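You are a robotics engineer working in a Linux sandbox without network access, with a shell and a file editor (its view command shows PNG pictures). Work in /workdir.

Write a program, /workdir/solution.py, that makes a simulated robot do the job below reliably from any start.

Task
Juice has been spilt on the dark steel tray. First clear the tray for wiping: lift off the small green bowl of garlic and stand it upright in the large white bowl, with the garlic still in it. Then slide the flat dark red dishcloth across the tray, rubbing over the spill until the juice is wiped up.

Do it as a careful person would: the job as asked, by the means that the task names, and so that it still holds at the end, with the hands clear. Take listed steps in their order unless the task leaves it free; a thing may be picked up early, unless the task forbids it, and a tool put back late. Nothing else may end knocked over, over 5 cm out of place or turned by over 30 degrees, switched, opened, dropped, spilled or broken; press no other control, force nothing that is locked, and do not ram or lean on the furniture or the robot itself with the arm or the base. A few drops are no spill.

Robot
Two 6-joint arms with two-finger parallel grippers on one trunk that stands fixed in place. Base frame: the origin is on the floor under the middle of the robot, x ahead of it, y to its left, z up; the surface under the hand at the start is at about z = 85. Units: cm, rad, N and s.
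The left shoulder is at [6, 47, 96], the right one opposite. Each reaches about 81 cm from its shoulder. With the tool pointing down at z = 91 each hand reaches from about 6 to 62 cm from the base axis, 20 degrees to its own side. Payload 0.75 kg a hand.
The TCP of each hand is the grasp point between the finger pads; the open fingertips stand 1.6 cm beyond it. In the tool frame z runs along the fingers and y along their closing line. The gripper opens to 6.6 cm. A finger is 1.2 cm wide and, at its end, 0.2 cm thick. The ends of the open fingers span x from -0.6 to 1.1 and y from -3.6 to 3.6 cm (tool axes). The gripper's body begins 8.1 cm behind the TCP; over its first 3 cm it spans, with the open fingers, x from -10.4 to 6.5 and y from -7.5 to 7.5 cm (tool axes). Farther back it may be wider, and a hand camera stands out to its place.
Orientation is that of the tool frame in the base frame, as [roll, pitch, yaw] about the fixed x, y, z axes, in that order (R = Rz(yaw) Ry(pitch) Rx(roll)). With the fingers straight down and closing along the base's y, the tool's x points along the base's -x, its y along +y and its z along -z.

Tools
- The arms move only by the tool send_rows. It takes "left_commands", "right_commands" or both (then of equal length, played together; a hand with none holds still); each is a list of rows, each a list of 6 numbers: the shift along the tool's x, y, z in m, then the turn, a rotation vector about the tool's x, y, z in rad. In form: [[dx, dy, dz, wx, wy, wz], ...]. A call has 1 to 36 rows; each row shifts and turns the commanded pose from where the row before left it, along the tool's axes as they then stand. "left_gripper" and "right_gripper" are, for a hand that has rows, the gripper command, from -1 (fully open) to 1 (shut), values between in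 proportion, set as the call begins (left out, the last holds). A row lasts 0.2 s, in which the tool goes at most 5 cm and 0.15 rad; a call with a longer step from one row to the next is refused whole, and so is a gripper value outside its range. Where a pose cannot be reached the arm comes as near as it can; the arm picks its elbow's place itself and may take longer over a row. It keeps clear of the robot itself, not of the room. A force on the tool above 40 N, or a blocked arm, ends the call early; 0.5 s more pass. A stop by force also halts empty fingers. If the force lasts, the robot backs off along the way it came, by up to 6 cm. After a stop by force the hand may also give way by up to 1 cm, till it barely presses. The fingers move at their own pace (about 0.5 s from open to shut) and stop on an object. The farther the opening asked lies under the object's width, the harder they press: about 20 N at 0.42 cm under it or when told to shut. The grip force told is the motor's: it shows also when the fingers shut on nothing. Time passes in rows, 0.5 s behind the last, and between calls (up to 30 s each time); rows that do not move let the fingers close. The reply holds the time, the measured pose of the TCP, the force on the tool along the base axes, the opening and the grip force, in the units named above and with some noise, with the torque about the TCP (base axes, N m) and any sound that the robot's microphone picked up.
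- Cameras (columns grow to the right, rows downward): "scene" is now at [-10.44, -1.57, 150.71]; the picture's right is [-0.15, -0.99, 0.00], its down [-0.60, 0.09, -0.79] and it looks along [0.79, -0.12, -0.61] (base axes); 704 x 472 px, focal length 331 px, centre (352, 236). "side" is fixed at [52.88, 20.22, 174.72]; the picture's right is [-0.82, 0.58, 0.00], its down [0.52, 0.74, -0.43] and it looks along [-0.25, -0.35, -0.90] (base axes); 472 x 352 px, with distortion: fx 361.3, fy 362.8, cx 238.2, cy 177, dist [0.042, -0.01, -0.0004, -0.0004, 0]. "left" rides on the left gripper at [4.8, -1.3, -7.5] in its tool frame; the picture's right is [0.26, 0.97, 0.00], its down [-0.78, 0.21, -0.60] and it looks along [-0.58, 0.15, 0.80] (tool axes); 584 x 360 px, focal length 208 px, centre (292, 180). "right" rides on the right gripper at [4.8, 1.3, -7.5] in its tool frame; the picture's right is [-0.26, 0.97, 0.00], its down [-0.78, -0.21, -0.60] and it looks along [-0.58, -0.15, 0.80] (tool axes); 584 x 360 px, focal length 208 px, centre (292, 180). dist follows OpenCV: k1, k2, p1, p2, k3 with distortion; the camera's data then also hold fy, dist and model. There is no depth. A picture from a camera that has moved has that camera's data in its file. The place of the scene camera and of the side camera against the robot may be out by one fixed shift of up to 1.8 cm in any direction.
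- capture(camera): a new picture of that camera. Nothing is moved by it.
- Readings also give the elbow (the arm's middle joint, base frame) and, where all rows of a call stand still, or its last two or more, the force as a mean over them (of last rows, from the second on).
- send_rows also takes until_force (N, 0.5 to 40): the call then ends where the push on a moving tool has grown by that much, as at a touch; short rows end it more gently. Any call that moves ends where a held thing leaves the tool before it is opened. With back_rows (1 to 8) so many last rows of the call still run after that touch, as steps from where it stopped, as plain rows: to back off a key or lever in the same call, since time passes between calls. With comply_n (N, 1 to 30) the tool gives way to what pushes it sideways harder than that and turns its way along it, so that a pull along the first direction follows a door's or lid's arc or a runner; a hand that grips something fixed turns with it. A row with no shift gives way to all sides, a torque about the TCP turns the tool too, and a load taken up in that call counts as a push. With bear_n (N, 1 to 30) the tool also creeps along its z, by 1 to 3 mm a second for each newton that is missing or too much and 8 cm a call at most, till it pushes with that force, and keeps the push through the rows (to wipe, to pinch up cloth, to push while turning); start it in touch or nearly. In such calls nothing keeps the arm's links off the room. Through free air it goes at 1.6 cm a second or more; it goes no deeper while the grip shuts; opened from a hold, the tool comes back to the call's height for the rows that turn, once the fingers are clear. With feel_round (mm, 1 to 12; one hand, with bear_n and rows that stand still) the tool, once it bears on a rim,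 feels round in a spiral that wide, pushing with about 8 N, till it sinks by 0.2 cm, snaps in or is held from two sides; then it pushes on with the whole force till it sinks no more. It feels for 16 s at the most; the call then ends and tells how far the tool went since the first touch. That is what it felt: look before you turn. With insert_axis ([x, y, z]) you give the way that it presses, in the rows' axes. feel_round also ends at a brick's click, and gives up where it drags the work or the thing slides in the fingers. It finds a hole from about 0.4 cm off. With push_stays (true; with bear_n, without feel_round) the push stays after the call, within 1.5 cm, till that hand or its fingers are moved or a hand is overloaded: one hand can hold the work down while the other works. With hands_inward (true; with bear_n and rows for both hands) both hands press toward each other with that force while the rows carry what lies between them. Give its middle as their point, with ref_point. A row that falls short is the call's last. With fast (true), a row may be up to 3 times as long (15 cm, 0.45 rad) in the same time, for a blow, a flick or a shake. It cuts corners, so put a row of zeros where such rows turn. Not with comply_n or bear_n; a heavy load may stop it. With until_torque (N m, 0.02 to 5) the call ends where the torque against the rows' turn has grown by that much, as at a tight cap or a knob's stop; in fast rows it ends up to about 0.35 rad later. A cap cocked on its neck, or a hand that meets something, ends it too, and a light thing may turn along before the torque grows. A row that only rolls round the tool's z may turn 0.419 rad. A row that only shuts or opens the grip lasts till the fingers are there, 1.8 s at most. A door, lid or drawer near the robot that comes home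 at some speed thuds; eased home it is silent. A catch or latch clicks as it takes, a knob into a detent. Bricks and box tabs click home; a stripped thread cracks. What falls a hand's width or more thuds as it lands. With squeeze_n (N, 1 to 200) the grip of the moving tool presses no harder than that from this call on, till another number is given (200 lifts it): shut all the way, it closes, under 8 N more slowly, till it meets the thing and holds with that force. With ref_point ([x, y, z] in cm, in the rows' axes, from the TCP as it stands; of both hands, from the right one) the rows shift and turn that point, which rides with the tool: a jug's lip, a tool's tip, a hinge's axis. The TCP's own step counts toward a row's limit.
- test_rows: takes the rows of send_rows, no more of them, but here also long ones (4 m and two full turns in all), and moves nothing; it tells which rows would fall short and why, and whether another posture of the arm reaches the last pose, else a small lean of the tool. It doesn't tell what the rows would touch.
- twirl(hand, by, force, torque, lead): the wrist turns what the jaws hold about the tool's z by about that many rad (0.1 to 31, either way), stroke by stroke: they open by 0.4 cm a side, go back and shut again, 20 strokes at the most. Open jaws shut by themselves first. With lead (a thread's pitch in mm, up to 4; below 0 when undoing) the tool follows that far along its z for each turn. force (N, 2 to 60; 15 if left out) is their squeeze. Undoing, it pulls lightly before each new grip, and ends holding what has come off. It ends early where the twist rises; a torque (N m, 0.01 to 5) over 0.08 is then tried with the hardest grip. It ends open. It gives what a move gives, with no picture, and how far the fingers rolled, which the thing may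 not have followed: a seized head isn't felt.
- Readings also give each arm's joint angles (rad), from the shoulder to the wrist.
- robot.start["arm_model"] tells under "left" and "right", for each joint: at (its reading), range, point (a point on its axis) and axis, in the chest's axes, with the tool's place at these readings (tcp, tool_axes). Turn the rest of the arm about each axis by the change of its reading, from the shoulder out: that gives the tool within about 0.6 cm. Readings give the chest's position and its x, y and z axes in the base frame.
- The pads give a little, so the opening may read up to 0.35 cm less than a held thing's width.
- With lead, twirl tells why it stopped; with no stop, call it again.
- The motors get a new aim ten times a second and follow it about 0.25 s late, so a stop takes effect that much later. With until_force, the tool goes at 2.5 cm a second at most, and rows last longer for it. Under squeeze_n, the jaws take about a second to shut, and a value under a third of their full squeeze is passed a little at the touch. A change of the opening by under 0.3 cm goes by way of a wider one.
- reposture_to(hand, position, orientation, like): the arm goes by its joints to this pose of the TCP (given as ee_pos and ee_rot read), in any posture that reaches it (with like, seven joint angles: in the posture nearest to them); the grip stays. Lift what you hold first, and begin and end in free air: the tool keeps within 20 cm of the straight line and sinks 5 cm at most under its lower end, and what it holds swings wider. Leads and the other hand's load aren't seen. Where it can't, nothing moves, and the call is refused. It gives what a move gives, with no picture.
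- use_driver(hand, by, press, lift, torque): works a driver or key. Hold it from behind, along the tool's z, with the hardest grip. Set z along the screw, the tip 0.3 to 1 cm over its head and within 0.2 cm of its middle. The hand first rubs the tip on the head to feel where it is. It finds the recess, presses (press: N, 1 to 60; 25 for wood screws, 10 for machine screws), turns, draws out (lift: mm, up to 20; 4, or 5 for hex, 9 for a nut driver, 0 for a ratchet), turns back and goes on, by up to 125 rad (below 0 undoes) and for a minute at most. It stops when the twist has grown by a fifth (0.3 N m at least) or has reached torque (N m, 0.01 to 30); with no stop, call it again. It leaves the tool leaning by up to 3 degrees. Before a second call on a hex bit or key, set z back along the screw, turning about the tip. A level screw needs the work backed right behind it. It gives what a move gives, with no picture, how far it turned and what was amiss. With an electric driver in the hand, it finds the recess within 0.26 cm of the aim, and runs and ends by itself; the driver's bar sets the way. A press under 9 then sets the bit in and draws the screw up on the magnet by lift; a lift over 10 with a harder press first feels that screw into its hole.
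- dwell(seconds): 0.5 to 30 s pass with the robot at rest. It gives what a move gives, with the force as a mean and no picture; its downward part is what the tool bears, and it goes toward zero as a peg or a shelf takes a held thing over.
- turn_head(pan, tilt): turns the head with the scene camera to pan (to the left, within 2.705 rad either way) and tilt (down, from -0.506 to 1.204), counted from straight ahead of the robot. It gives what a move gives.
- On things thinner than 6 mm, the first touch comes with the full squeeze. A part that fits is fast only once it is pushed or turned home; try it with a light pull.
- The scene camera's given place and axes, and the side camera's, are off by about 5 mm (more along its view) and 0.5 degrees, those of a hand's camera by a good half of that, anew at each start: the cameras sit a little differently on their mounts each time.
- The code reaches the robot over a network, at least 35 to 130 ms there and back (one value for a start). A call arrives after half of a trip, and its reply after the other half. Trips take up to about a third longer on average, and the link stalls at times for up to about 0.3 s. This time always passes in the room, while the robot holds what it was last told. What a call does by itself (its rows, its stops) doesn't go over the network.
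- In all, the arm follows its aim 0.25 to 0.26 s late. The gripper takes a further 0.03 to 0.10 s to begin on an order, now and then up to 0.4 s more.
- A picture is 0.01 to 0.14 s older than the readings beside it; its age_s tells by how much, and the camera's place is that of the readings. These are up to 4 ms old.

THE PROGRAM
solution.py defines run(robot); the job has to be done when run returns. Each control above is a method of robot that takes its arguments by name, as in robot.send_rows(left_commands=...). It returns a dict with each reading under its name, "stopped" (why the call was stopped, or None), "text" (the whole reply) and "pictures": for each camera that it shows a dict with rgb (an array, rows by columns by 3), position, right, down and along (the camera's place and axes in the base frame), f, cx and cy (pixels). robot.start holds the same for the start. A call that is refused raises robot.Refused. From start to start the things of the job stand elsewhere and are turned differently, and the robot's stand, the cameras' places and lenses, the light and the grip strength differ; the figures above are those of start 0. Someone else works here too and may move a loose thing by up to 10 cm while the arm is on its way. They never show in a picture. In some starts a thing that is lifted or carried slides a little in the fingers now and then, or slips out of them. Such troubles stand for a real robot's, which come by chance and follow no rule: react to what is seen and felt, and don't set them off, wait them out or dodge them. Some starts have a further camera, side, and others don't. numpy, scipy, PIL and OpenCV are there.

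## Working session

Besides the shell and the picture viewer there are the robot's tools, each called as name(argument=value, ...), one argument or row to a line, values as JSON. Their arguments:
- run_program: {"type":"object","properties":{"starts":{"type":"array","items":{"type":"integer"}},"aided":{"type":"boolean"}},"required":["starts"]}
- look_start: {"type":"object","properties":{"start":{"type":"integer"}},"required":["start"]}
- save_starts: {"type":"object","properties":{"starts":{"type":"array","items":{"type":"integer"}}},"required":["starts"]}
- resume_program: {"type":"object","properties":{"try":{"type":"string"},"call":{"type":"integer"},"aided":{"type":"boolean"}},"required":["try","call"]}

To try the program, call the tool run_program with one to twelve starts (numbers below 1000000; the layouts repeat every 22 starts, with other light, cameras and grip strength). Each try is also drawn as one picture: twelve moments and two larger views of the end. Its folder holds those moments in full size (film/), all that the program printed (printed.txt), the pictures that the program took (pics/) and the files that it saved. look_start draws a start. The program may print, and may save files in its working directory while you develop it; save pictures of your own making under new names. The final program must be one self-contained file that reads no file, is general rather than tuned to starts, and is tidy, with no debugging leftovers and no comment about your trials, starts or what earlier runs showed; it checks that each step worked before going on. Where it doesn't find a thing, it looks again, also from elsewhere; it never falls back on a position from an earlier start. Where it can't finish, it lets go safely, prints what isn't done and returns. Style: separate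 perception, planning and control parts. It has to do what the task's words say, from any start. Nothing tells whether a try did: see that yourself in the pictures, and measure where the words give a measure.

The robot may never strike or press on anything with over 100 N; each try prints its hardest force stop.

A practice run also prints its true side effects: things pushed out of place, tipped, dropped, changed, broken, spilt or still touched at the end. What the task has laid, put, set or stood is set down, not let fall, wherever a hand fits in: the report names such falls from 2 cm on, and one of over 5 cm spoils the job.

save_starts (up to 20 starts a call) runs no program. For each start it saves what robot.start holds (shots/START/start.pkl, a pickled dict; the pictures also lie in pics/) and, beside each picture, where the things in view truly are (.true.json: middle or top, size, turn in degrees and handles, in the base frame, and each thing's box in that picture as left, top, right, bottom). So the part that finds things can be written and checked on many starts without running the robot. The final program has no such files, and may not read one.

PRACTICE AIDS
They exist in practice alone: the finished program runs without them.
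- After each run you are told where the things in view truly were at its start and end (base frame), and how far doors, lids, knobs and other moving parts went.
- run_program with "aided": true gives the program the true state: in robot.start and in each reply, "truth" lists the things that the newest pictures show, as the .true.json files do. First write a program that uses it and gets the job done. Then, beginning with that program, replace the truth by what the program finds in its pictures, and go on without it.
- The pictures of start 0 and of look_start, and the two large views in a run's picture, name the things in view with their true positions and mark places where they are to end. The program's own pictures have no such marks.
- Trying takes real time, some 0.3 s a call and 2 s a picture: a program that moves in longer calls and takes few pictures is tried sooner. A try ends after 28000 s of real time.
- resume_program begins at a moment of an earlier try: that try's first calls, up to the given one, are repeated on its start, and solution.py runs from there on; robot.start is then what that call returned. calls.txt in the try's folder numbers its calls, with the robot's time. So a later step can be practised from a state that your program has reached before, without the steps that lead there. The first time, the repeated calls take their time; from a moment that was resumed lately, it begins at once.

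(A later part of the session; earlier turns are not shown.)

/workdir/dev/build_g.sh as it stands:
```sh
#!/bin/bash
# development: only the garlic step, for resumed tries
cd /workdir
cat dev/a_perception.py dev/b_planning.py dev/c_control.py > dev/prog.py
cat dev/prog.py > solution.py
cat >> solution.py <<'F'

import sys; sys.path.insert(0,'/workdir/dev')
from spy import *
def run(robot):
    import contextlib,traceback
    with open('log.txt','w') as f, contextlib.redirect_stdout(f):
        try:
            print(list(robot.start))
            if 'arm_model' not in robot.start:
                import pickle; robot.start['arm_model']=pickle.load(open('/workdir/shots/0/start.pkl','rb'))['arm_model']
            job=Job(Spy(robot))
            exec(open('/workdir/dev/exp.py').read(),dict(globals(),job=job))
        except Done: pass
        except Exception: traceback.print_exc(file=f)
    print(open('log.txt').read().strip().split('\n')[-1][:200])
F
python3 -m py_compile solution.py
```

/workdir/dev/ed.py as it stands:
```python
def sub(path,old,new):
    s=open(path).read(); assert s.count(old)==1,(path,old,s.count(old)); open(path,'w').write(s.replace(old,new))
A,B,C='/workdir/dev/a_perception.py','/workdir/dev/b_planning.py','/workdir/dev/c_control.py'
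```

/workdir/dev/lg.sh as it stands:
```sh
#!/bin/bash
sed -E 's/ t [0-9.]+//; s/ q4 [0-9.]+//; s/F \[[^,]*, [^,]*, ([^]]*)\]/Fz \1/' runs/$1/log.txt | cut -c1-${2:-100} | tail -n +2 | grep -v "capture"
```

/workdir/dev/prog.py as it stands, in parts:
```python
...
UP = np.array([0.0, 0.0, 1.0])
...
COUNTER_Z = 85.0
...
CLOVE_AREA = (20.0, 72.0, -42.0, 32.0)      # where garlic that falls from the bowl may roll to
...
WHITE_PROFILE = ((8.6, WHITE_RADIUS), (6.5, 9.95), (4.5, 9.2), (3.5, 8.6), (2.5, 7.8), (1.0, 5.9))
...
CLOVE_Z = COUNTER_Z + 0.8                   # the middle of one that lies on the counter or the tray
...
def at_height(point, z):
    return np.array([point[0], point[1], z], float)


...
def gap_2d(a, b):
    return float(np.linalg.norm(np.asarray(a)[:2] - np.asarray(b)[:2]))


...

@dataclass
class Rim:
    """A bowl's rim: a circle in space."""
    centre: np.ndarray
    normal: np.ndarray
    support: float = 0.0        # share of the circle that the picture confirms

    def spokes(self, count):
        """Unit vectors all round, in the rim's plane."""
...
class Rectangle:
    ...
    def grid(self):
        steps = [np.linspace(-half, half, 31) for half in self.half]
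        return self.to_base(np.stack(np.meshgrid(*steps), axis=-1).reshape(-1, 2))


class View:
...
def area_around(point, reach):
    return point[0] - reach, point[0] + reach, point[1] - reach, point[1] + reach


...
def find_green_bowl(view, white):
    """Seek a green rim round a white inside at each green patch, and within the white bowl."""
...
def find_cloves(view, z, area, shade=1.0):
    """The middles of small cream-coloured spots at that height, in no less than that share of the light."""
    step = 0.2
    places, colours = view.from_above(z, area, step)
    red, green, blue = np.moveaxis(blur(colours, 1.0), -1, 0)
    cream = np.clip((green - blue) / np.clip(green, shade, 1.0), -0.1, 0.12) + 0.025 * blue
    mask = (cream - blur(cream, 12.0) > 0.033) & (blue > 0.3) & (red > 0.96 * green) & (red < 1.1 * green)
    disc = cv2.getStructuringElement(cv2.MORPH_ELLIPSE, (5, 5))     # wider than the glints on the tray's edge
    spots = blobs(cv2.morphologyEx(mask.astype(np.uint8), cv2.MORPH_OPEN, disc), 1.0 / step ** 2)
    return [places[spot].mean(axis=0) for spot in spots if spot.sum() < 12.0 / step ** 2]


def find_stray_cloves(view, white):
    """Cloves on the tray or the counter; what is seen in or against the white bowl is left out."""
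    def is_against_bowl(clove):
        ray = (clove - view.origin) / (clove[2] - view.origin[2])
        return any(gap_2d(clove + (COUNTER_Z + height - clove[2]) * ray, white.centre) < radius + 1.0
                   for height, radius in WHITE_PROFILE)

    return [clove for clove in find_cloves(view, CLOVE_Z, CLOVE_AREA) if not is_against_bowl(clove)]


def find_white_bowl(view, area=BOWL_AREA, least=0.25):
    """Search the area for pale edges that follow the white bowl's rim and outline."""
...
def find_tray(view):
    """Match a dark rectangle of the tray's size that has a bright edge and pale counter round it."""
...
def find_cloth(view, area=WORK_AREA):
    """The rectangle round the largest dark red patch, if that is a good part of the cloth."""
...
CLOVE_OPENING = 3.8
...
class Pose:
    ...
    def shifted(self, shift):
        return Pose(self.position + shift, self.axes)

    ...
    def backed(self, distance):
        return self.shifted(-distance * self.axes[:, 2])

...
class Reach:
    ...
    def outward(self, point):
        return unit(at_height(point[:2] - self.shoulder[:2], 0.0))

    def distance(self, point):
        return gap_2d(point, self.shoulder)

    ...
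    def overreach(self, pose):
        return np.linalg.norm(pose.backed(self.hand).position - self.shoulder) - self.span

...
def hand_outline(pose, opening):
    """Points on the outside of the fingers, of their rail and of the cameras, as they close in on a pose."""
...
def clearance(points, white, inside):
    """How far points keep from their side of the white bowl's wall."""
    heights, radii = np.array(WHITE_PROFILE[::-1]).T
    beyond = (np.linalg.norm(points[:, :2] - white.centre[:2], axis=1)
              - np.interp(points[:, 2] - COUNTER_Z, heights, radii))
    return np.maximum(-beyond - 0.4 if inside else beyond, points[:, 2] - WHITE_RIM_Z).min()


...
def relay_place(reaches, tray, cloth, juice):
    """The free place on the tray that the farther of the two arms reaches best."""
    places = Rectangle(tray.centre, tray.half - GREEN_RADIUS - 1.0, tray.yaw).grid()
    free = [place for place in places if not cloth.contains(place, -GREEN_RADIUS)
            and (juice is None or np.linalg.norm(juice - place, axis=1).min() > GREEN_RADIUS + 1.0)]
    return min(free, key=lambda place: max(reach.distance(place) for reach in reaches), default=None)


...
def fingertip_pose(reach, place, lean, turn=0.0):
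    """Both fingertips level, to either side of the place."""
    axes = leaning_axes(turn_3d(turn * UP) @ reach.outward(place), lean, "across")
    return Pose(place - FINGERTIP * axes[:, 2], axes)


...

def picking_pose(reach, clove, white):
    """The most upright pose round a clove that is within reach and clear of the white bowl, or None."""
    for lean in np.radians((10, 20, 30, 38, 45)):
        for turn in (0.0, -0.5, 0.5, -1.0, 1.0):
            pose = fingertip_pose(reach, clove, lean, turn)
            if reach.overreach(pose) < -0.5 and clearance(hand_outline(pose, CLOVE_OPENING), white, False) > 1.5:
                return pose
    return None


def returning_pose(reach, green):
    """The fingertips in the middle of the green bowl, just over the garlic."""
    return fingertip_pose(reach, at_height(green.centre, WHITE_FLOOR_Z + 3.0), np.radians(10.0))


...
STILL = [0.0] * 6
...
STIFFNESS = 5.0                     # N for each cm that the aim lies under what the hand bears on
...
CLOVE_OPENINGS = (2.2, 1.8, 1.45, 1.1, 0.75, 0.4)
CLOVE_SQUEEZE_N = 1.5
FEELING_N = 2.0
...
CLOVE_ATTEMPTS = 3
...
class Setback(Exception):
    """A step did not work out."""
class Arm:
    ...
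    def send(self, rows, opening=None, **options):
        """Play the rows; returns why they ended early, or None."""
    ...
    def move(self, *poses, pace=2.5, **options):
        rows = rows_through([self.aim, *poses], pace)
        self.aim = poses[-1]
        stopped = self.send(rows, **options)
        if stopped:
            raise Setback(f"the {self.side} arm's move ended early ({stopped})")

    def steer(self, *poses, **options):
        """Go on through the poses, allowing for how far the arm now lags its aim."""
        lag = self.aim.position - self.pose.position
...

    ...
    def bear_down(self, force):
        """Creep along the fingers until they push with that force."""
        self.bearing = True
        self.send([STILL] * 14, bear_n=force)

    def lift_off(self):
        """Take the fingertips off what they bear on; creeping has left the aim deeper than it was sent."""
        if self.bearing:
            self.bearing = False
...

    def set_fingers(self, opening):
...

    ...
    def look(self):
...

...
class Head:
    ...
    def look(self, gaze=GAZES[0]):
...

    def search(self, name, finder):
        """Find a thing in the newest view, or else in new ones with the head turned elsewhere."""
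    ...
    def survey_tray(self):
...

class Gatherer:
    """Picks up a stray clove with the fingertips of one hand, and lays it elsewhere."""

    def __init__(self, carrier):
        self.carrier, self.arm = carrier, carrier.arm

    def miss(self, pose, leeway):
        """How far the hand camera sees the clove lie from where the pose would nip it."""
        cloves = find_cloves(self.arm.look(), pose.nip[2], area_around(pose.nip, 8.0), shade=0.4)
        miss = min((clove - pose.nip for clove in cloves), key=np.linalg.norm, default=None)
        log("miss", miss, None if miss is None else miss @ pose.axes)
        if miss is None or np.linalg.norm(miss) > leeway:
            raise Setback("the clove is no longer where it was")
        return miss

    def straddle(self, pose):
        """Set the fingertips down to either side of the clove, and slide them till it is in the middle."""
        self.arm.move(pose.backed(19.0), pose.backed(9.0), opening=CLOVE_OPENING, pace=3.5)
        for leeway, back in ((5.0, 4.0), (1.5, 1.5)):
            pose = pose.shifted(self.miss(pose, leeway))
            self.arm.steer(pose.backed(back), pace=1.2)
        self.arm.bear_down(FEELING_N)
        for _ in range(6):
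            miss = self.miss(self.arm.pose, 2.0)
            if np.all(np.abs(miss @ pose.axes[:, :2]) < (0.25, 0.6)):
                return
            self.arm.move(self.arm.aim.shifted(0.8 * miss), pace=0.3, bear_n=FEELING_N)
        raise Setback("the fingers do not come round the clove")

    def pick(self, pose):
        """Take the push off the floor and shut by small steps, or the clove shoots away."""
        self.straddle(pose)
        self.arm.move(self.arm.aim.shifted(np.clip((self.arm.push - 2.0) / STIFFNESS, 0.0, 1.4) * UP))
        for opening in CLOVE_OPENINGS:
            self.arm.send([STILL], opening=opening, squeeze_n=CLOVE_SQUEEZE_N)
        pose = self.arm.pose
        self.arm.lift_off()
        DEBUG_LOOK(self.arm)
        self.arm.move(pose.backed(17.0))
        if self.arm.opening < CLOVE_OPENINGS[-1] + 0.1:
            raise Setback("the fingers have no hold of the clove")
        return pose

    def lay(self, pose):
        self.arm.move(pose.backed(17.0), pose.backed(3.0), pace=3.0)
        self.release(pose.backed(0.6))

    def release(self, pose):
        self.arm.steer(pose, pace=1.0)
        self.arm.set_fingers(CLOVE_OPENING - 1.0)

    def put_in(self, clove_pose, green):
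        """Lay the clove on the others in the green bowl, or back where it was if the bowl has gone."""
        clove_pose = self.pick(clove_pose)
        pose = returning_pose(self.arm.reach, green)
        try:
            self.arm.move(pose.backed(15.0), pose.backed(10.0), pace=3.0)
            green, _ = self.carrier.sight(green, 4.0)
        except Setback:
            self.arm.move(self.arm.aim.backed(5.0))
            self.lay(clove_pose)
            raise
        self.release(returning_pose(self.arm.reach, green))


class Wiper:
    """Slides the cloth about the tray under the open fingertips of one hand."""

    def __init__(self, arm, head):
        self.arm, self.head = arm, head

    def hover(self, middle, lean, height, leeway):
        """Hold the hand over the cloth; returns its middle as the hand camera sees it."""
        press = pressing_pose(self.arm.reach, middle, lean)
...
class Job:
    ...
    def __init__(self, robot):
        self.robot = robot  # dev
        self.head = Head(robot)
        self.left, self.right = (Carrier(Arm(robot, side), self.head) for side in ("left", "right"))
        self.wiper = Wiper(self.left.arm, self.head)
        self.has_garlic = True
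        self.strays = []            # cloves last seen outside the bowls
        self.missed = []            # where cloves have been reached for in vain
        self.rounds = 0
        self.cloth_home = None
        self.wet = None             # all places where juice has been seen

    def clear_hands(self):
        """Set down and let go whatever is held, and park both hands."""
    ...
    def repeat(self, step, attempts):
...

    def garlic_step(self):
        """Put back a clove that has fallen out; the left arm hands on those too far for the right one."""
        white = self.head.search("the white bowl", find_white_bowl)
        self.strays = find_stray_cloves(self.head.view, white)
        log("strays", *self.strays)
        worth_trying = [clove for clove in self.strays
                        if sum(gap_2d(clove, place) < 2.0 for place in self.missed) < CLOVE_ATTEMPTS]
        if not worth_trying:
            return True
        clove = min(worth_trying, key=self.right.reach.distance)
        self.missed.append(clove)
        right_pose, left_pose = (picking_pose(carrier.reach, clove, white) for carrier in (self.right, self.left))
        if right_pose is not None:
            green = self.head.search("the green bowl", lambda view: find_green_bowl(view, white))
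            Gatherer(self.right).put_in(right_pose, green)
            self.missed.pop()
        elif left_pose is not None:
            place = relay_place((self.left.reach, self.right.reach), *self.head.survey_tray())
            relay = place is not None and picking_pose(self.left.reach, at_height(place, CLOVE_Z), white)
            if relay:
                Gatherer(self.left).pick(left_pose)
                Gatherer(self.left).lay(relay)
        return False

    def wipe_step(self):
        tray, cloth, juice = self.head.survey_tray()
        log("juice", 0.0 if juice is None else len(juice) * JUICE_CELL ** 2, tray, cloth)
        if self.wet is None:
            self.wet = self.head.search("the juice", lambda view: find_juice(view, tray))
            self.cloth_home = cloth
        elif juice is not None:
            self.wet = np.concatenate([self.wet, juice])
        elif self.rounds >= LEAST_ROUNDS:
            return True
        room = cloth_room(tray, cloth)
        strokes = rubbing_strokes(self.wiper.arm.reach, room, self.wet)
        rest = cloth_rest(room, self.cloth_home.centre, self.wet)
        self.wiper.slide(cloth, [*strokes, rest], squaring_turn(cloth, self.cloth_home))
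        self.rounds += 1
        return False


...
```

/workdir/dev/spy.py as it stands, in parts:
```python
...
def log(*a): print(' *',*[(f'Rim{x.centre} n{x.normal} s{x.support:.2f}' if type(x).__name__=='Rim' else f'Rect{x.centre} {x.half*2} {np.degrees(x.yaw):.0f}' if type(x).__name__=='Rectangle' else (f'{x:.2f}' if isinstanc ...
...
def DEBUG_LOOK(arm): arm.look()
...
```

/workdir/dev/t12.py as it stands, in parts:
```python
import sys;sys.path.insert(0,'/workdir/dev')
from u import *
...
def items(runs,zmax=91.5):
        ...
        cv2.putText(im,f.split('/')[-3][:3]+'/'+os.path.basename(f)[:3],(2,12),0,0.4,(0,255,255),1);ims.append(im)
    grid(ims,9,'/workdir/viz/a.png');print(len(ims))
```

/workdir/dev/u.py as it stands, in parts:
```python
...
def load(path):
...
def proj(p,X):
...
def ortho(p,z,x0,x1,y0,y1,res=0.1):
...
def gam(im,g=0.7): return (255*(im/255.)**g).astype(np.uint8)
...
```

```bash
cd /workdir; grep -vE '^[0-9]+ |miss' runs/033_start5/log.txt | cut -c1-200; dev/lg.sh 033_start5 100 | grep -B22 FAILED | head -80
```

```text
['stopped', 'text', 'clock', 'left_ee_pos', 'left_ee_rot', 'left_force', 'left_torque', 'left_width', 'left_grip_force', 'left_joint angles', 'left_elbow', 'right_ee_pos', 'right_ee_rot', 'right_force
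SEEN [(53.6, -10.9), (46.7, -9.5)] [40.2  2.9] [48.8 14.5]
PICKED [46.7 -9.5 85.8] lean 30 w 0.84 z 87.09
SEEN [(53.6, -10.9), (37.8, -10.3)] [40.2  2.8] [48.8 14.5]
FAILED [ 37.8 -10.3  85.8] 10 the fingers have no hold of the clove
SEEN [(53.6, -10.9), (38.0, -11.0)] [40.2  2.8] [48.8 14.5]
FAILED [ 38.  -11.   85.8] 10 the fingers have no hold of the clove
SEEN [(53.6, -10.9), (38.1, -11.2)] [40.2  2.9] [48.8 14.5]
FAILED [ 38.1 -11.2  85.8] 20 the fingers have no hold of the clove
SEEN [(38.5, -11.4), (53.6, -10.9)] [40.2  2.8] [48.8 14.5]
FAILED [ 38.5 -11.4  85.8] 20 the fingers have no hold of the clove
SEEN [(53.7, -10.9)] [40.2  2.8] [48.8 14.5]
NOPOSE Pose(position=array([ 52.95, -10.62,  87.19]), axes=array([[-0.81,  0.34,  0.47],
       [ 0.3 ,  0.94, -0.17],
       [-0.5 , -0.  , -0.87]])) None
SEEN [(53.6, -10.9)] [40.2  2.8] [48.8 14.5]
PICKED [ 53.6 -10.9  85.8] lean 30 w 0.65 z 86.89
SEEN [(33.4, -9.2)] [40.2  2.8] [48.8 14.5]
FAILED [33.4 -9.2 85.8] 10 the fingers have no hold of the clove
 * strays [33.67 -8.94 85.8 ]
 * look Rim[ 47.15 -28.74  90.62] n[ 0.01 -0.02  1.  ] s0.79 lean 10.00
 * look Rim[ 47.28 -28.93  90.67] n[ 0. -0.  1.] s0.79 lean 10.00
 * strays
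left []
27 r 9 [37.62, -11.31, 91.73] Fz 5.8 w 0.84 1.3 
28 r 5 [38.93, -11.61, 87.8] Fz 7.1 w 0.84 1.0 
29 r 2 [38.98, -11.63, 87.79] Fz -0.4 w 2.83 0.1 
30 r 11 [36.0, -11.37, 97.27] Fz -9.7 w 2.83 0.1 
31 r 13 [21.46, -39.55, 114.99] Fz 9.4 w 2.83 0.0 
SEEN [(53.6, -10.9), (37.8, -10.3)] [40.2  2.8] [48.8 14.5]
33 r 13 [35.95, -9.59, 98.38] Fz 7.0 w 3.82 0.0 
 * miss [ 1.  -1.2  0. ] [-1.14 -1.05  0.2 ]
35 r 7 [37.89, -11.34, 91.21] Fz 6.6 w 3.82 0.0 
 * miss [ 0.07 -0.08  0.  ] [-0.08 -0.07  0.01]
37 r 3 [38.33, -11.52, 88.8] Fz 5.8 w 3.82 0.1 
38 r 14 [38.57, -11.59, 87.52] Fz 6.0 w 3.82 0.1 
 * miss [-0.18  0.03 -0.  ] [ 0.18  0.   -0.03]
40 r 1 [38.44, -11.87, 87.48] Fz -1.8 w 3.82 0.0 
41 r 1 [38.41, -11.92, 87.47] Fz -0.9 w 2.04 0.0 
42 r 1 [38.5, -11.94, 87.47] Fz -0.4 w 1.64 0.0 
43 r 1 [38.47, -11.91, 87.48] Fz 1.2 w 1.81 0.1 
44 r 1 [38.47, -11.91, 87.49] Fz -1.5 w 1.15 0.7 
45 r 1 [38.52, -11.94, 87.5] Fz 0.5 w 0.73 1.2 
46 r 1 [38.52, -11.93, 87.5] Fz 0.4 w 0.73 1.0 
47 r 7 [37.05, -11.73, 94.88] Fz -9.7 w 0.4 0.0 
49 r 4 [35.98, -10.8, 103.67] Fz -9.1 w 0.4 0.0 
FAILED [ 37.8 -10.3  85.8] 10 the fingers have no hold of the clove
50 r 11 [21.32, -39.28, 114.4] Fz 9.7 w 0.4 0.0 
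SEEN [(53.6, -10.9), (38.0, -11.0)] [40.2  2.8] [48.8 14.5]
52 r 13 [36.09, -10.39, 98.04] Fz 5.9 w 3.8 0.1 
 * miss [ 1.08 -1.23  0.  ] [-1.24 -1.05  0.22]
54 r 7 [38.13, -12.0, 91.17] Fz 7.2 w 3.8 0.0 
 * miss [-0.07 -0.12  0.  ] [ 0.05 -0.12 -0.01]
56 r 2 [38.52, -12.25, 88.87] Fz 6.4 w 3.8 0.0 
57 r 14 [38.7, -12.29, 87.62] Fz 5.0 w 3.8 0.0 
 * miss [-0.21  0.04  0.  ] [ 0.21  0.01 -0.04]
59 r 1 [38.65, -12.4, 87.59] Fz 0.6 w 3.8 0.1 
60 r 1 [38.61, -12.65, 87.62] Fz 1.0 w 2.21 0.2 
61 r 1 [38.65, -12.61, 87.63] Fz 1.9 w 1.81 0.0 
62 r 1 [38.62, -12.59, 87.61] Fz -1.3 w 1.41 0.1 
63 r 1 [38.66, -12.58, 87.61] Fz 0.3 w 1.43 0.1 
64 r 1 [38.62, -12.55, 87.61] Fz 1.2 w 0.65 0.0 
65 r 1 [38.65, -12.47, 87.62] Fz 0.9 w 0.4 0.0 
66 r 7 [37.21, -12.44, 94.72] Fz -8.8 w 0.4 0.0 
68 r 4 [36.2, -11.35, 104.14] Fz -9.5 w 0.4 0.1 
FAILED [ 38.  -11.   85.8] 10 the fingers have no hold of the clove
69 r 11 [21.33, -39.31, 114.51] Fz 9.4 w 0.4 0.0 
SEEN [(53.6, -10.9), (38.1, -11.2)] [40.2  2.9] [48.8 14.5]
71 r 13 [34.23, -10.3, 97.49] Fz 5.8 w 3.8 0.0 
 * miss [ 0.8 -1.3 -0. ] [-0.94 -1.16  0.34]
73 r 7 [37.19, -12.01, 90.97] Fz 6.0 w 3.8 0.0 
 * miss [ 0.12 -0.07 -0.  ] [-0.12 -0.05  0.04]
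75 r 3 [38.05, -12.53, 88.7] Fz 5.9 w 3.8 0.1 
76 r 14 [38.44, -12.63, 87.38] Fz 6.3 w 3.8 0.2 
 * miss [-0.01  0.08  0.  ] [ 0.02  0.08 -0.01]
78 r 1 [38.32, -12.85, 87.34] Fz -1.7 w 3.8 0.0 
79 r 1 [38.3, -12.91, 87.32] Fz -1.1 w 2.21 0.1 
80 r 1 [38.31, -12.98, 87.36] Fz -2.0 w 1.81 0.0 
81 r 1 [38.2, -12.91, 87.34] Fz -0.9 w 1.41 0.0 
82 r 1 [38.23, -12.92, 87.37] Fz -2.7 w 1.01 0.0 
83 r 1 [38.28, -12.91, 87.38] Fz 0.5 w 0.82 0.0 
84 r 1 [38.34, -12.91, 87.42] Fz 0.0 w 0.38 0.1 
85 r 6 [35.44, -12.37, 94.54] Fz -9.7 w 0.38 0.2 
87 r 4 [33.06, -11.4, 102.6] Fz -9.3 w 0.38 0.2 
FAILED [ 38.1 -11.2  85.8] 20 the fingers have no hold of the clove
88 r 11 [21.23, -39.34, 114.38] Fz 8.6 w 0.38 0.1 
SEEN [(38.5, -11.4), (53.6, -10.9)] [40.2  2.8] [48.8 14.5]
90 r 13 [34.71, -10.53, 97.13] Fz 6.1 w 3.78 0.1 
 * miss [ 0.89 -1.25 -0.  ] [-1.03 -1.08  0.37]
92 r 6 [37.62, -12.34, 91.24] Fz 6.4 w 3.78 0.1 
 * miss [ 0.06 -0.19 -0.  ] [-0.08 -0.18  0.03]
94 r 3 [38.48, -12.66, 88.57] Fz 6.7 w 3.78 0.1 
95 r 14 [39.01, -12.81, 86.98] Fz 5.4 w 3.78 0.0 
 * miss [ 0.12 -0.12  0.  ] [-0.13 -0.1   0.05]
97 r 1 [38.98, -12.98, 86.94] Fz -0.9 w 3.78 0.9 
98 r 1 [39.06, -13.13, 86.94] Fz 0.4 w 2.21 0.0 
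99 r 1 [38.97, -13.08, 86.91] Fz -0.9 w 1.81 0.5 
100 r 1 [38.99, -13.03, 86.9] Fz -0.3 w 1.41 0.9 
101 r 1 [39.0, -13.08, 86.93] Fz 1.5 w 1.41 0.1 
102 r 1 [39.05, -13.1, 86.93] Fz 1.5 w 0.84 0.2 
103 r 1 [39.0, -13.09, 86.9] Fz 0.5 w 0.48 0.1 
104 r 6 [35.98, -12.83, 93.85] Fz -9.9 w 0.48 0.1 
106 r 4 [33.74, -11.34, 102.23] Fz -8.8 w 0.48 0.0 
FAILED [ 38.5 -11.4  85.8] 20 the fingers have no hold of the clove
```

```bash
cd /workdir; ls runs/033_start5/pics | grep right.png | tr '\n' ' '; python3 - <<'E'
import sys;sys.path.insert(0,'/workdir/dev')
from t12 import *
ims=[]
for f,p,t,R in items(['033'],96):
    tip=t+R@(0,0,1.6); u0,v0=proj(p,tip)
    im=cv2.getRectSubPix(gam(p['rgb'],0.6),(130,100),(float(u0),float(v0)));im=cv2.resize(im,None,fx=2,fy=2,interpolation=cv2.INTER_CUBIC)
    if t[2]<88 or t[2]>93.5:
        cv2.putText(im,os.path.basename(f)[:3]+f' z{t[2]:.1f}',(2,12),0,0.45,(0,255,255),1);ims.append(im)
grid(ims,6,'/workdir/viz/a.png')
E
```

```text
083_right.png 088_right.png 091_right.png 094_right.png 097_right.png 099_right.png 101_right.png 112_right.png 123_right.png 125_right.png 129_right.png 139_right.png 145_right.png 147_right.png 151_right.png 161_right.png 166_right.png 168_right.png 172_right.png 182_right.png 187_right.png 189_right.png 193_right.png 202_right.png 209_right.png 211_right.png 214_right.png 217_right.png 219_right.png 228_right.png 238_right.png 240_right.png 243_right.png 253_right.png 258_right.png 260_right.png 263_right.png 265_right.png 267_right.png 269_right.png 272_right.png 281_right.png 285_right.png 286_right.png 
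```

View /workdir/viz/a.png

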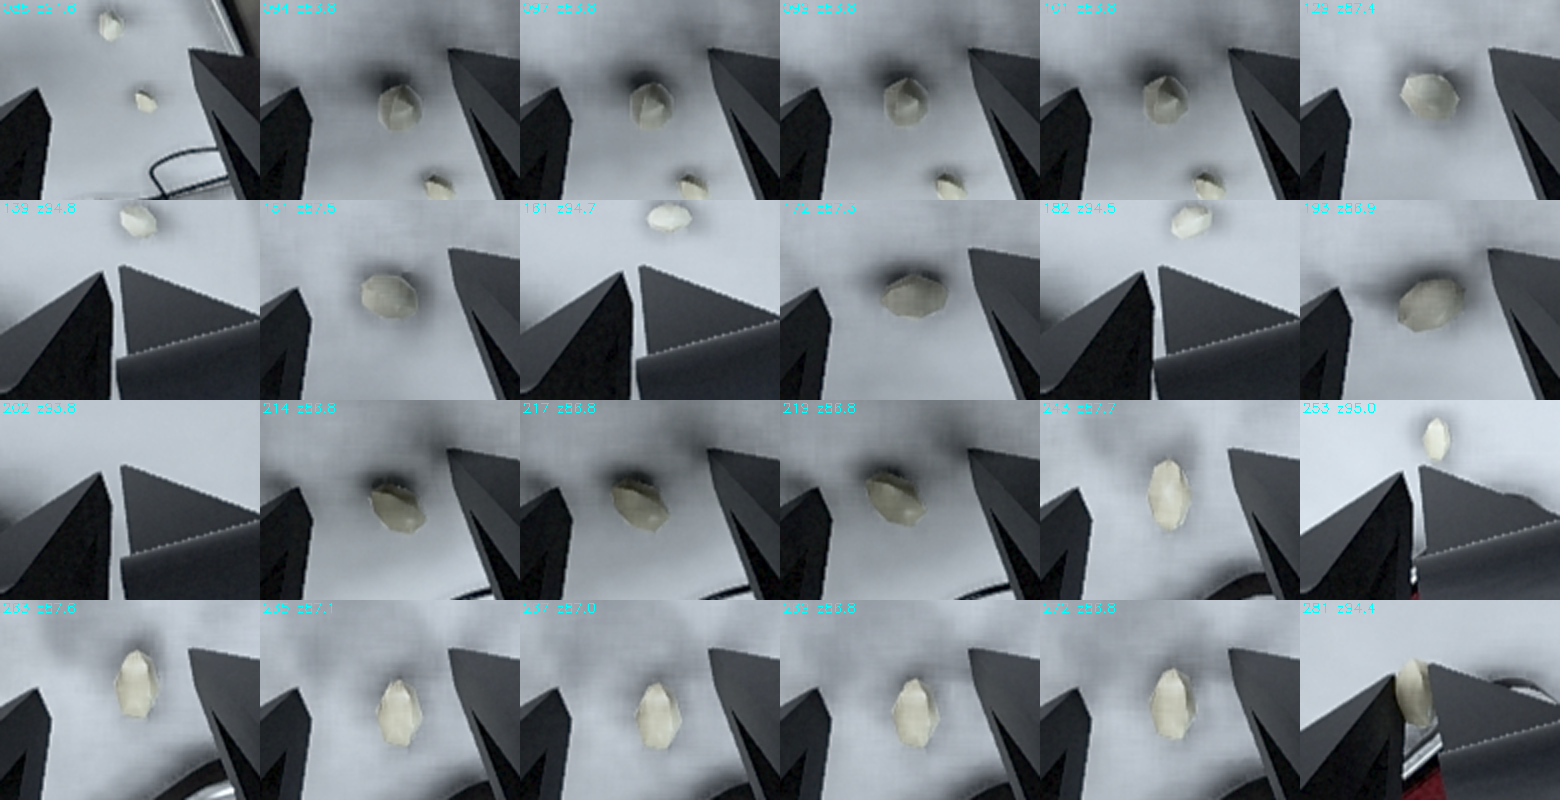

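```bash
cd /workdir; ls runs/033_start5/pics | grep -E "scene.png|side.png" | tr '\n' ' '; python3 - <<'E'
import sys;sys.path.insert(0,'/workdir/dev')
from u import *
fs=sorted(glob.glob('/workdir/runs/033_start5/pics/*_scene.png'))
a=[f for f in fs if int(os.path.basename(f)[:3])<193][-1];b=[f for f in fs if int(os.path.basename(f)[:3])>202][0]
ims=[ortho(load(f),85.8,15,75,-50,10,0.1) for f in(a,b)]
s=sorted(glob.glob('/workdir/runs/033_start5/pics/*_side.png'))
if s: ims.append(ortho(load(s[-1]),85.8,15,75,-50,10,0.1))
grid(ims,3,'/workdir/viz/a.png')
E
```

```text
086_scene.png 121_scene.png 143_scene.png 164_scene.png 185_scene.png 206_scene.png 207_scene.png 236_scene.png 256_scene.png 291_scene.png 
```

View /workdir/viz/a.png

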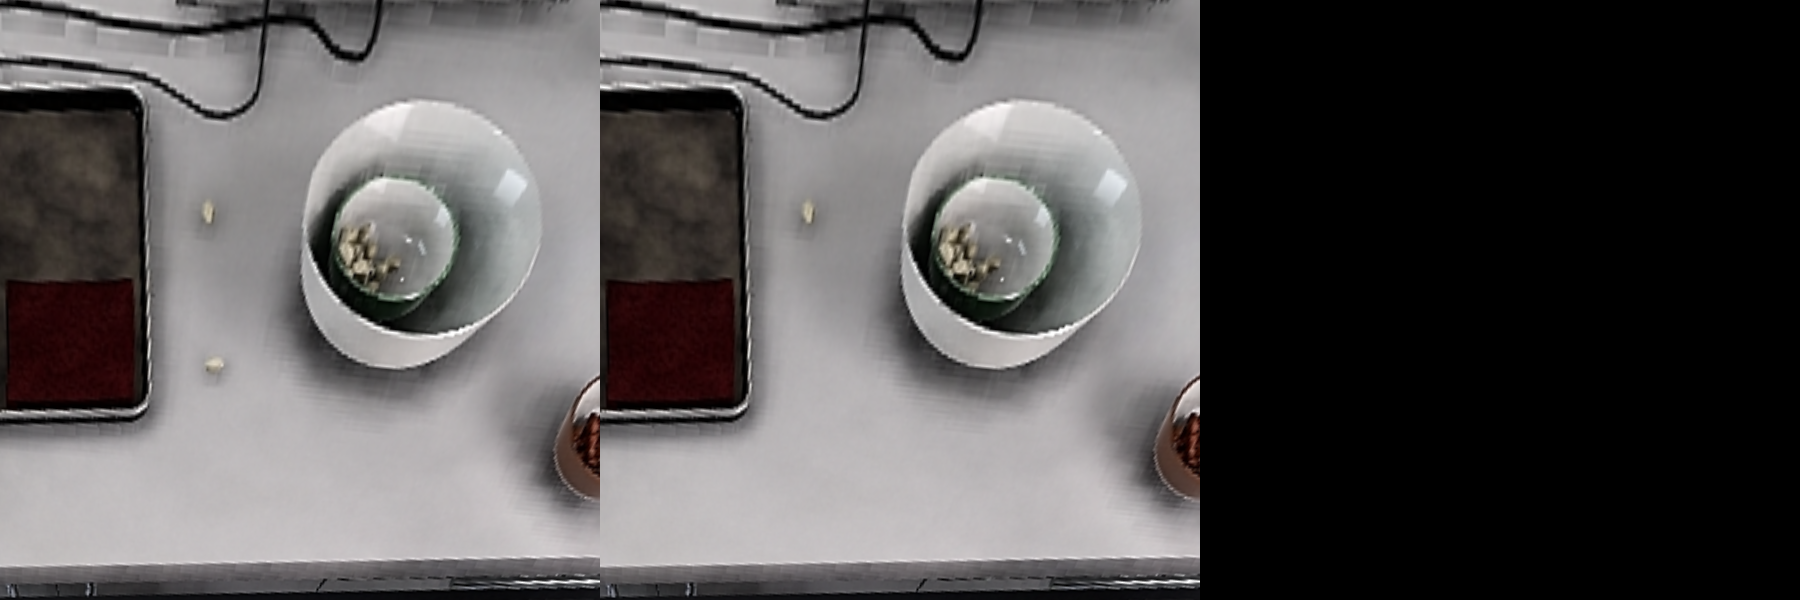

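```bash
cd /workdir; python3 - <<'E'
import sys;sys.path.insert(0,'dev')
from ed import *
sub(A,'''@dataclass
class Rectangle:''','''@dataclass
class Clove:
    centre: np.ndarray
    along: np.ndarray           # the way in which it is longest


@dataclass
class Rectangle:''')
sub(A,'''"""The middles of small cream-coloured spots at that height, in no less than that share of the light."""''','''"""Small cream-coloured spots at that height, lying in no less than that share of the light."""''')
sub(A,'''    return [places[spot].mean(axis=0) for spot in spots if spot.sum() < 12.0 / step ** 2]
''','''    return [Clove(places[spot].mean(axis=0), np.linalg.eigh(np.cov(places[spot].T))[1][:, -1])
            for spot in spots if spot.sum() < 12.0 / step ** 2]
''')
sub(A,'''    def is_against_bowl(clove):
        ray = (clove - view.origin) / (clove[2] - view.origin[2])
        return any(gap_2d(clove + (COUNTER_Z + height - clove[2]) * ray, white.centre) < radius + 1.0
                   for height, radius in WHITE_PROFILE)

    return [clove for clove in find_cloves(view, CLOVE_Z, CLOVE_AREA) if not is_against_bowl(clove)]
''','''    def is_against_bowl(point):
        ray = (point - view.origin) / (point[2] - view.origin[2])
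        return any(gap_2d(point + (COUNTER_Z + height - point[2]) * ray, white.centre) < radius + 1.0
                   for height, radius in WHITE_PROFILE)

    return [clove for clove in find_cloves(view, CLOVE_Z, CLOVE_AREA) if not is_against_bowl(clove.centre)]
''')
s=open(B).read()
i=s.index('def picking_pose');j=s.index('def returning_pose')
s=s[:i]+'''def picking_pose(reach, clove, white):
    """The pose that nips a clove best across its middle, within reach and clear of the white bowl, or None."""
    def is_possible(pose):
        return reach.overreach(pose) < -0.5 and clearance(hand_outline(pose, CLOVE_OPENING), white, False) > 1.5

    poses = [fingertip_pose(reach, clove.centre, lean, turn)
             for lean in np.radians((10, 20, 30, 38, 45)) for turn in np.linspace(-1.2, 1.2, 9)]
    return min(filter(is_possible, poses), default=None,
               key=lambda pose: pose.lean + abs(pose.axes[:, 1] @ clove.along))


'''+s[j:]
open(B,'w').write(s)
sub(C,'''        """Creep along the fingers until they push with that force."""
        self.bearing = True
        self.send([STILL] * 14, bear_n=force)
''','''        """Creep along the fingers until they push with that force and sink no more."""
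        self.bearing = True
        for _ in range(5):
            height = self.pose.position[2]
            self.send([STILL] * 12, bear_n=force)
            if height - self.pose.position[2] < 0.15:
                return
        raise Setback("the fingertips find nothing to bear on")
''')
s=open(C).read()
i=s.index('class Gatherer');j=s.index('class Wiper')
s=s[:i]+'''class Gatherer:
    """Picks up a stray clove with the fingertips of one hand, and lays it elsewhere."""

    def __init__(self, carrier, white):
        self.carrier, self.white = carrier, white
        self.arm, self.reach = carrier.arm, carrier.reach

    def pose_for(self, clove):
        pose = picking_pose(self.reach, clove, self.white)
        if pose is None:
            raise Setback("the clove cannot be reached")
        return pose

    def sight(self, place, leeway):
        """The clove nearest the place, as the hand camera sees it."""
        cloves = find_cloves(self.arm.look(), place[2], area_around(place, 8.0), shade=0.4)
        clove = min(cloves, key=lambda clove: gap_2d(clove.centre, place), default=None)
        log("miss", clove and (clove.centre - place) @ self.arm.pose.axes, "across", clove and clove.along @ self.arm.pose.axes[:, 1])
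        if clove is None or gap_2d(clove.centre, place) > leeway:
            raise Setback("the clove is no longer where it was")
        return clove

    def hover(self, clove, leeway):
        pose = self.pose_for(clove)
        self.arm.move(pose.backed(16.0), pose.backed(10.0), opening=CLOVE_OPENING, pace=3.5)
        return self.sight(clove.centre, leeway)

    def straddle(self, clove):
        """Set the fingertips down to either side of the clove, and slide them till it is in the middle."""
        clove = self.hover(clove, 5.0)
        pose, place = self.pose_for(clove), self.hover(clove, 2.5).centre
        self.arm.steer(pose.shifted(place - pose.nip).backed(4.0), pace=1.2)
        self.arm.steer(pose.shifted(self.sight(place, 1.5).centre - pose.nip).backed(1.2), pace=1.2)
        self.arm.bear_down(FEELING_N)
        for _ in range(6):
            miss = self.sight(self.arm.pose.nip, 2.0).centre - self.arm.pose.nip
            if np.all(np.abs(miss @ pose.axes[:, :2]) < (0.25, 0.6)):
                return
            self.arm.move(self.arm.aim.shifted(0.8 * miss), pace=0.3, bear_n=FEELING_N)
        raise Setback("the fingers do not come round the clove")

    def pick(self, clove):
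        """Take the push off the floor and shut by small steps, or the clove shoots away."""
        self.straddle(clove)
        self.arm.move(self.arm.aim.shifted(np.clip((self.arm.push - 2.0) / STIFFNESS, 0.0, 1.4) * UP))
        for opening in CLOVE_OPENINGS:
            self.arm.send([STILL], opening=opening, squeeze_n=CLOVE_SQUEEZE_N)
        pose = self.arm.pose
        self.arm.lift_off()
        DEBUG_LOOK(self.arm)
        self.arm.move(pose.backed(17.0))
        if self.arm.opening < CLOVE_OPENINGS[-1] + 0.1:
            raise Setback("the fingers have no hold of the clove")
        return pose

    def lay(self, pose):
        self.arm.move(pose.backed(17.0), pose.backed(3.0), pace=3.0)
        self.release(pose.backed(0.6))

    def release(self, pose):
        self.arm.steer(pose, pace=1.0)
        self.arm.set_fingers(CLOVE_OPENING - 1.0)

    def put_in(self, clove, green):
        """Lay the clove on the others in the green bowl, or back where it was if the bowl has gone."""
        picked_at = self.pick(clove)
        pose = returning_pose(self.reach, green)
        try:
            self.arm.move(pose.backed(15.0), pose.backed(10.0), pace=3.0)
            green, _ = self.carrier.sight(green, 4.0)
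        except Setback:
            self.arm.move(self.arm.aim.backed(5.0))
            self.lay(picked_at)
            raise
        self.release(returning_pose(self.reach, green))


'''+s[j:]
i=s.index('    def garlic_step');j=s.index('    def wipe_step')
s=s[:i]+'''    def garlic_step(self):
        """Put back a clove that has fallen out; the left arm hands on those too far for the right one."""
        white = self.head.search("the white bowl", find_white_bowl)
        self.strays = find_stray_cloves(self.head.view, white)
        log("strays", *[clove.centre for clove in self.strays])
        worth_trying = [clove for clove in self.strays
                        if sum(gap_2d(clove.centre, place) < 2.0 for place in self.tried) < CLOVE_ATTEMPTS]
        if not worth_trying:
            return True
        clove = min(worth_trying, key=lambda clove: self.right.reach.distance(clove.centre))
        self.tried.append(clove.centre)
        if picking_pose(self.right.reach, clove, white) is not None:
            green = self.head.search("the green bowl", lambda view: find_green_bowl(view, white))
            Gatherer(self.right, white).put_in(clove, green)
            self.tried.pop()
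            return False
        place = relay_place((self.left.reach, self.right.reach), *self.head.survey_tray())
        if place is not None:
            gatherer = Gatherer(self.left, white)
            relay = gatherer.pose_for(Clove(at_height(place, CLOVE_Z), self.right.reach.outward(place)))
            gatherer.pick(clove)
            gatherer.lay(relay)
        return False

'''+s[j:]
s=s.replace("self.missed = []            # where cloves","self.tried = []             # where cloves")
open(C,'w').write(s)
E
cat > dev/exp.py <<'E'
rng=np.random.default_rng(1)
places=[(40,-12,0.),(56,2,0.),(30,-14,0.),(44,-11,0.),(51,-3.5,0.),(58,-13,0.),(36,-9,0.),(54,-8.5,0.),(50,3,0.),(32,-6,0.),(46,-12,0.),(34,-14,0.),(55,-2,0.),(42,2,0.9),(40,-10,0)]
last=(46,-9)
for x,y,dz in places:
    job.clear_hands(); job.head.look()
    white=find_white_bowl(job.head.view); cl=find_stray_cloves(job.head.view,white)
    g=Gatherer(job.right,white)
    print('SEEN',[tuple(c.centre[:2].round(1).tolist()) for c in cl], find_cloth(job.head.view).centre.round(1), find_tray(job.head.view).centre.round(1))
    if not cl: break
    c=cl[int(np.argmin([0]))]
    for k in cl:
        if gap_2d(k.centre,last)<gap_2d(c.centre,last): c=k
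    a=rng.uniform(0,np.pi)
    to=picking_pose(job.right.reach,Clove(np.array([x,y,CLOVE_Z+dz]),np.array([np.cos(a),np.sin(a),0])),white)
    if to is None: print('NOPOSE'); continue
    try:
        at=g.pick(c); print('PICKED',c.centre.round(1),'lean',round(np.degrees(at.lean)),'w',job.right.arm.opening,'z',at.position[2]); g.lay(to); last=(x,y)
    except Setback as e: print('FAILED',c.centre.round(1),e)
job.repeat(job.garlic_step, 10); print('left', job.strays)
E
dev/build_g.sh
```

```text
(no output)
```

resume_program(
  try="017_start5",
  call=69,
)

```text
start 5: the program ran to its end; ended at 392 s after 163 calls; force stops 0; side effects: none; picture: runs/034_start5/film.png
truly, at the start (base frame, cm): green bowl middle [56.5, 5.1, 88.0], turned -90.0 degrees; mince bowl top [46.1, -29.6, 85.7], turned -73.0 degrees; dark red dishcloth middle [41.7, 1.8, 86.0], its own corners [[35.6, 8.2, 85.7], [35.5, -4.2, 85.7], [36.0, -4.5, 86.3], [35.9, 8.0, 86.3]], 52% lying open; crescent key middle [31.8, 72.4, 117.3], slid to -0.0 (shut 0.0, open 0.3); round middle key middle [33.1, 73.1, 117.3], slid to -0.0 (shut 0.0, open 0.3); pulse key middle [34.4, 73.8, 117.3], slid to -0.0 (shut 0.0, open 0.3); teal chopper motor middle [31.2, 72.1, 108.3], turned -152.0 degrees; teal chopper lid middle [33.1, 73.1, 99.2], turned -66.0 degrees; steel chopper bowl middle [33.1, 73.1, 91.6], turned -66.0 degrees; white chopper spindle middle [33.1, 73.1, 93.1], turned -90.0 degrees; large white bowl middle [46.1, -29.6, 89.3], turned -73.0 degrees; cooker less key middle [35.3, 42.8, 91.0], slid to -0.0 (shut 0.0, open 0.2); cooker more key middle [35.3, 39.7, 91.0], slid to -0.0 (shut 0.0, open 0.2); steel stock pot middle [55.5, 47.4, 100.5], turned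 -90.0 degrees; cooker power key middle [35.3, 36.4, 91.0], slid to -0.0 (shut 0.0, open 0.2); black induction cooker middle [50.7, 47.3, 88.0], turned -90.0 degrees
truly, at the end (base frame, cm): green bowl middle [47.0, -28.5, 88.3], turned -91.0 degrees; mince bowl top [46.0, -29.7, 85.7], turned -71.0 degrees; dark red dishcloth middle [41.7, 1.8, 86.0], its own corners [[35.6, 8.2, 85.7], [35.4, -4.3, 85.7], [36.0, -4.5, 86.3], [35.8, 8.0, 86.3]], 54% lying open; cooker more key middle [35.3, 39.7, 91.0], slid to -0.0 (shut 0.0, open 0.2); cooker less key middle [35.3, 42.8, 91.0], slid to -0.0 (shut 0.0, open 0.2); cooker power key middle [35.3, 36.4, 91.0], slid to -0.0 (shut 0.0, open 0.2); brown bowl middle [29.5, -50.5, 87.6], turned -90.0 degrees; crescent key middle [31.8, 72.4, 117.3], slid to -0.0 (shut 0.0, open 0.3); teal chopper motor middle [31.2, 72.1, 108.3], turned -152.0 degrees; round middle key middle [33.1, 73.1, 117.3], slid to -0.0 (shut 0.0, open 0.3); pulse key middle [34.4, 73.8, 117.3], slid to -0.0 (shut 0.0, open 0.3); large white bowl middle [46.0, -29.7, 89.3], turned -71.0 degrees; teal chopper lid middle [33.1, 73.1, 99.2], turned -66.0 degrees; steel stock pot middle [55.5, 47.4, 100.5], turned -90.0 degrees; black induction cooker middle [50.7, 47.3, 88.0], turned -90.0 degrees; steel chopper bowl middle [33.1, 73.1, 91.6], turned -66.0 degrees
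truly, parts that move: crescent key slides from 0 (shut) to 3 (open) mm: -0 at the start, -0 to -0 on the way, -0 at the end; round middle key slides from 0 (shut) to 3 (open) mm: -0 at the start, -0 to -0 on the way, -0 at the end; pulse key slides from 0 (shut) to 3 (open) mm: -0 at the start, -0 to -0 on the way, -0 at the end; cooker less key slides from 0 (shut) to 2 (open) mm: -0 at the start, -0 to -0 on the way, -0 at the end; cooker more key slides from 0 (shut) to 2 (open) mm: -0 at the start, -0 to -0 on the way, -0 at the end; cooker power key slides from 0 (shut) to 2 (open) mm: -0 at the start, -0 to -0 on the way, -0 at the end; top right drawer unit drawer slides from 0 (shut) to 495 (open) mm: 0 at the start, 0 to 0 on the way, 0 at the end
left [Clove(centre=array([55.24,  3.91, 85.8 ]), along=array([-0.45, -0.9 ,  0.  ]))]
```

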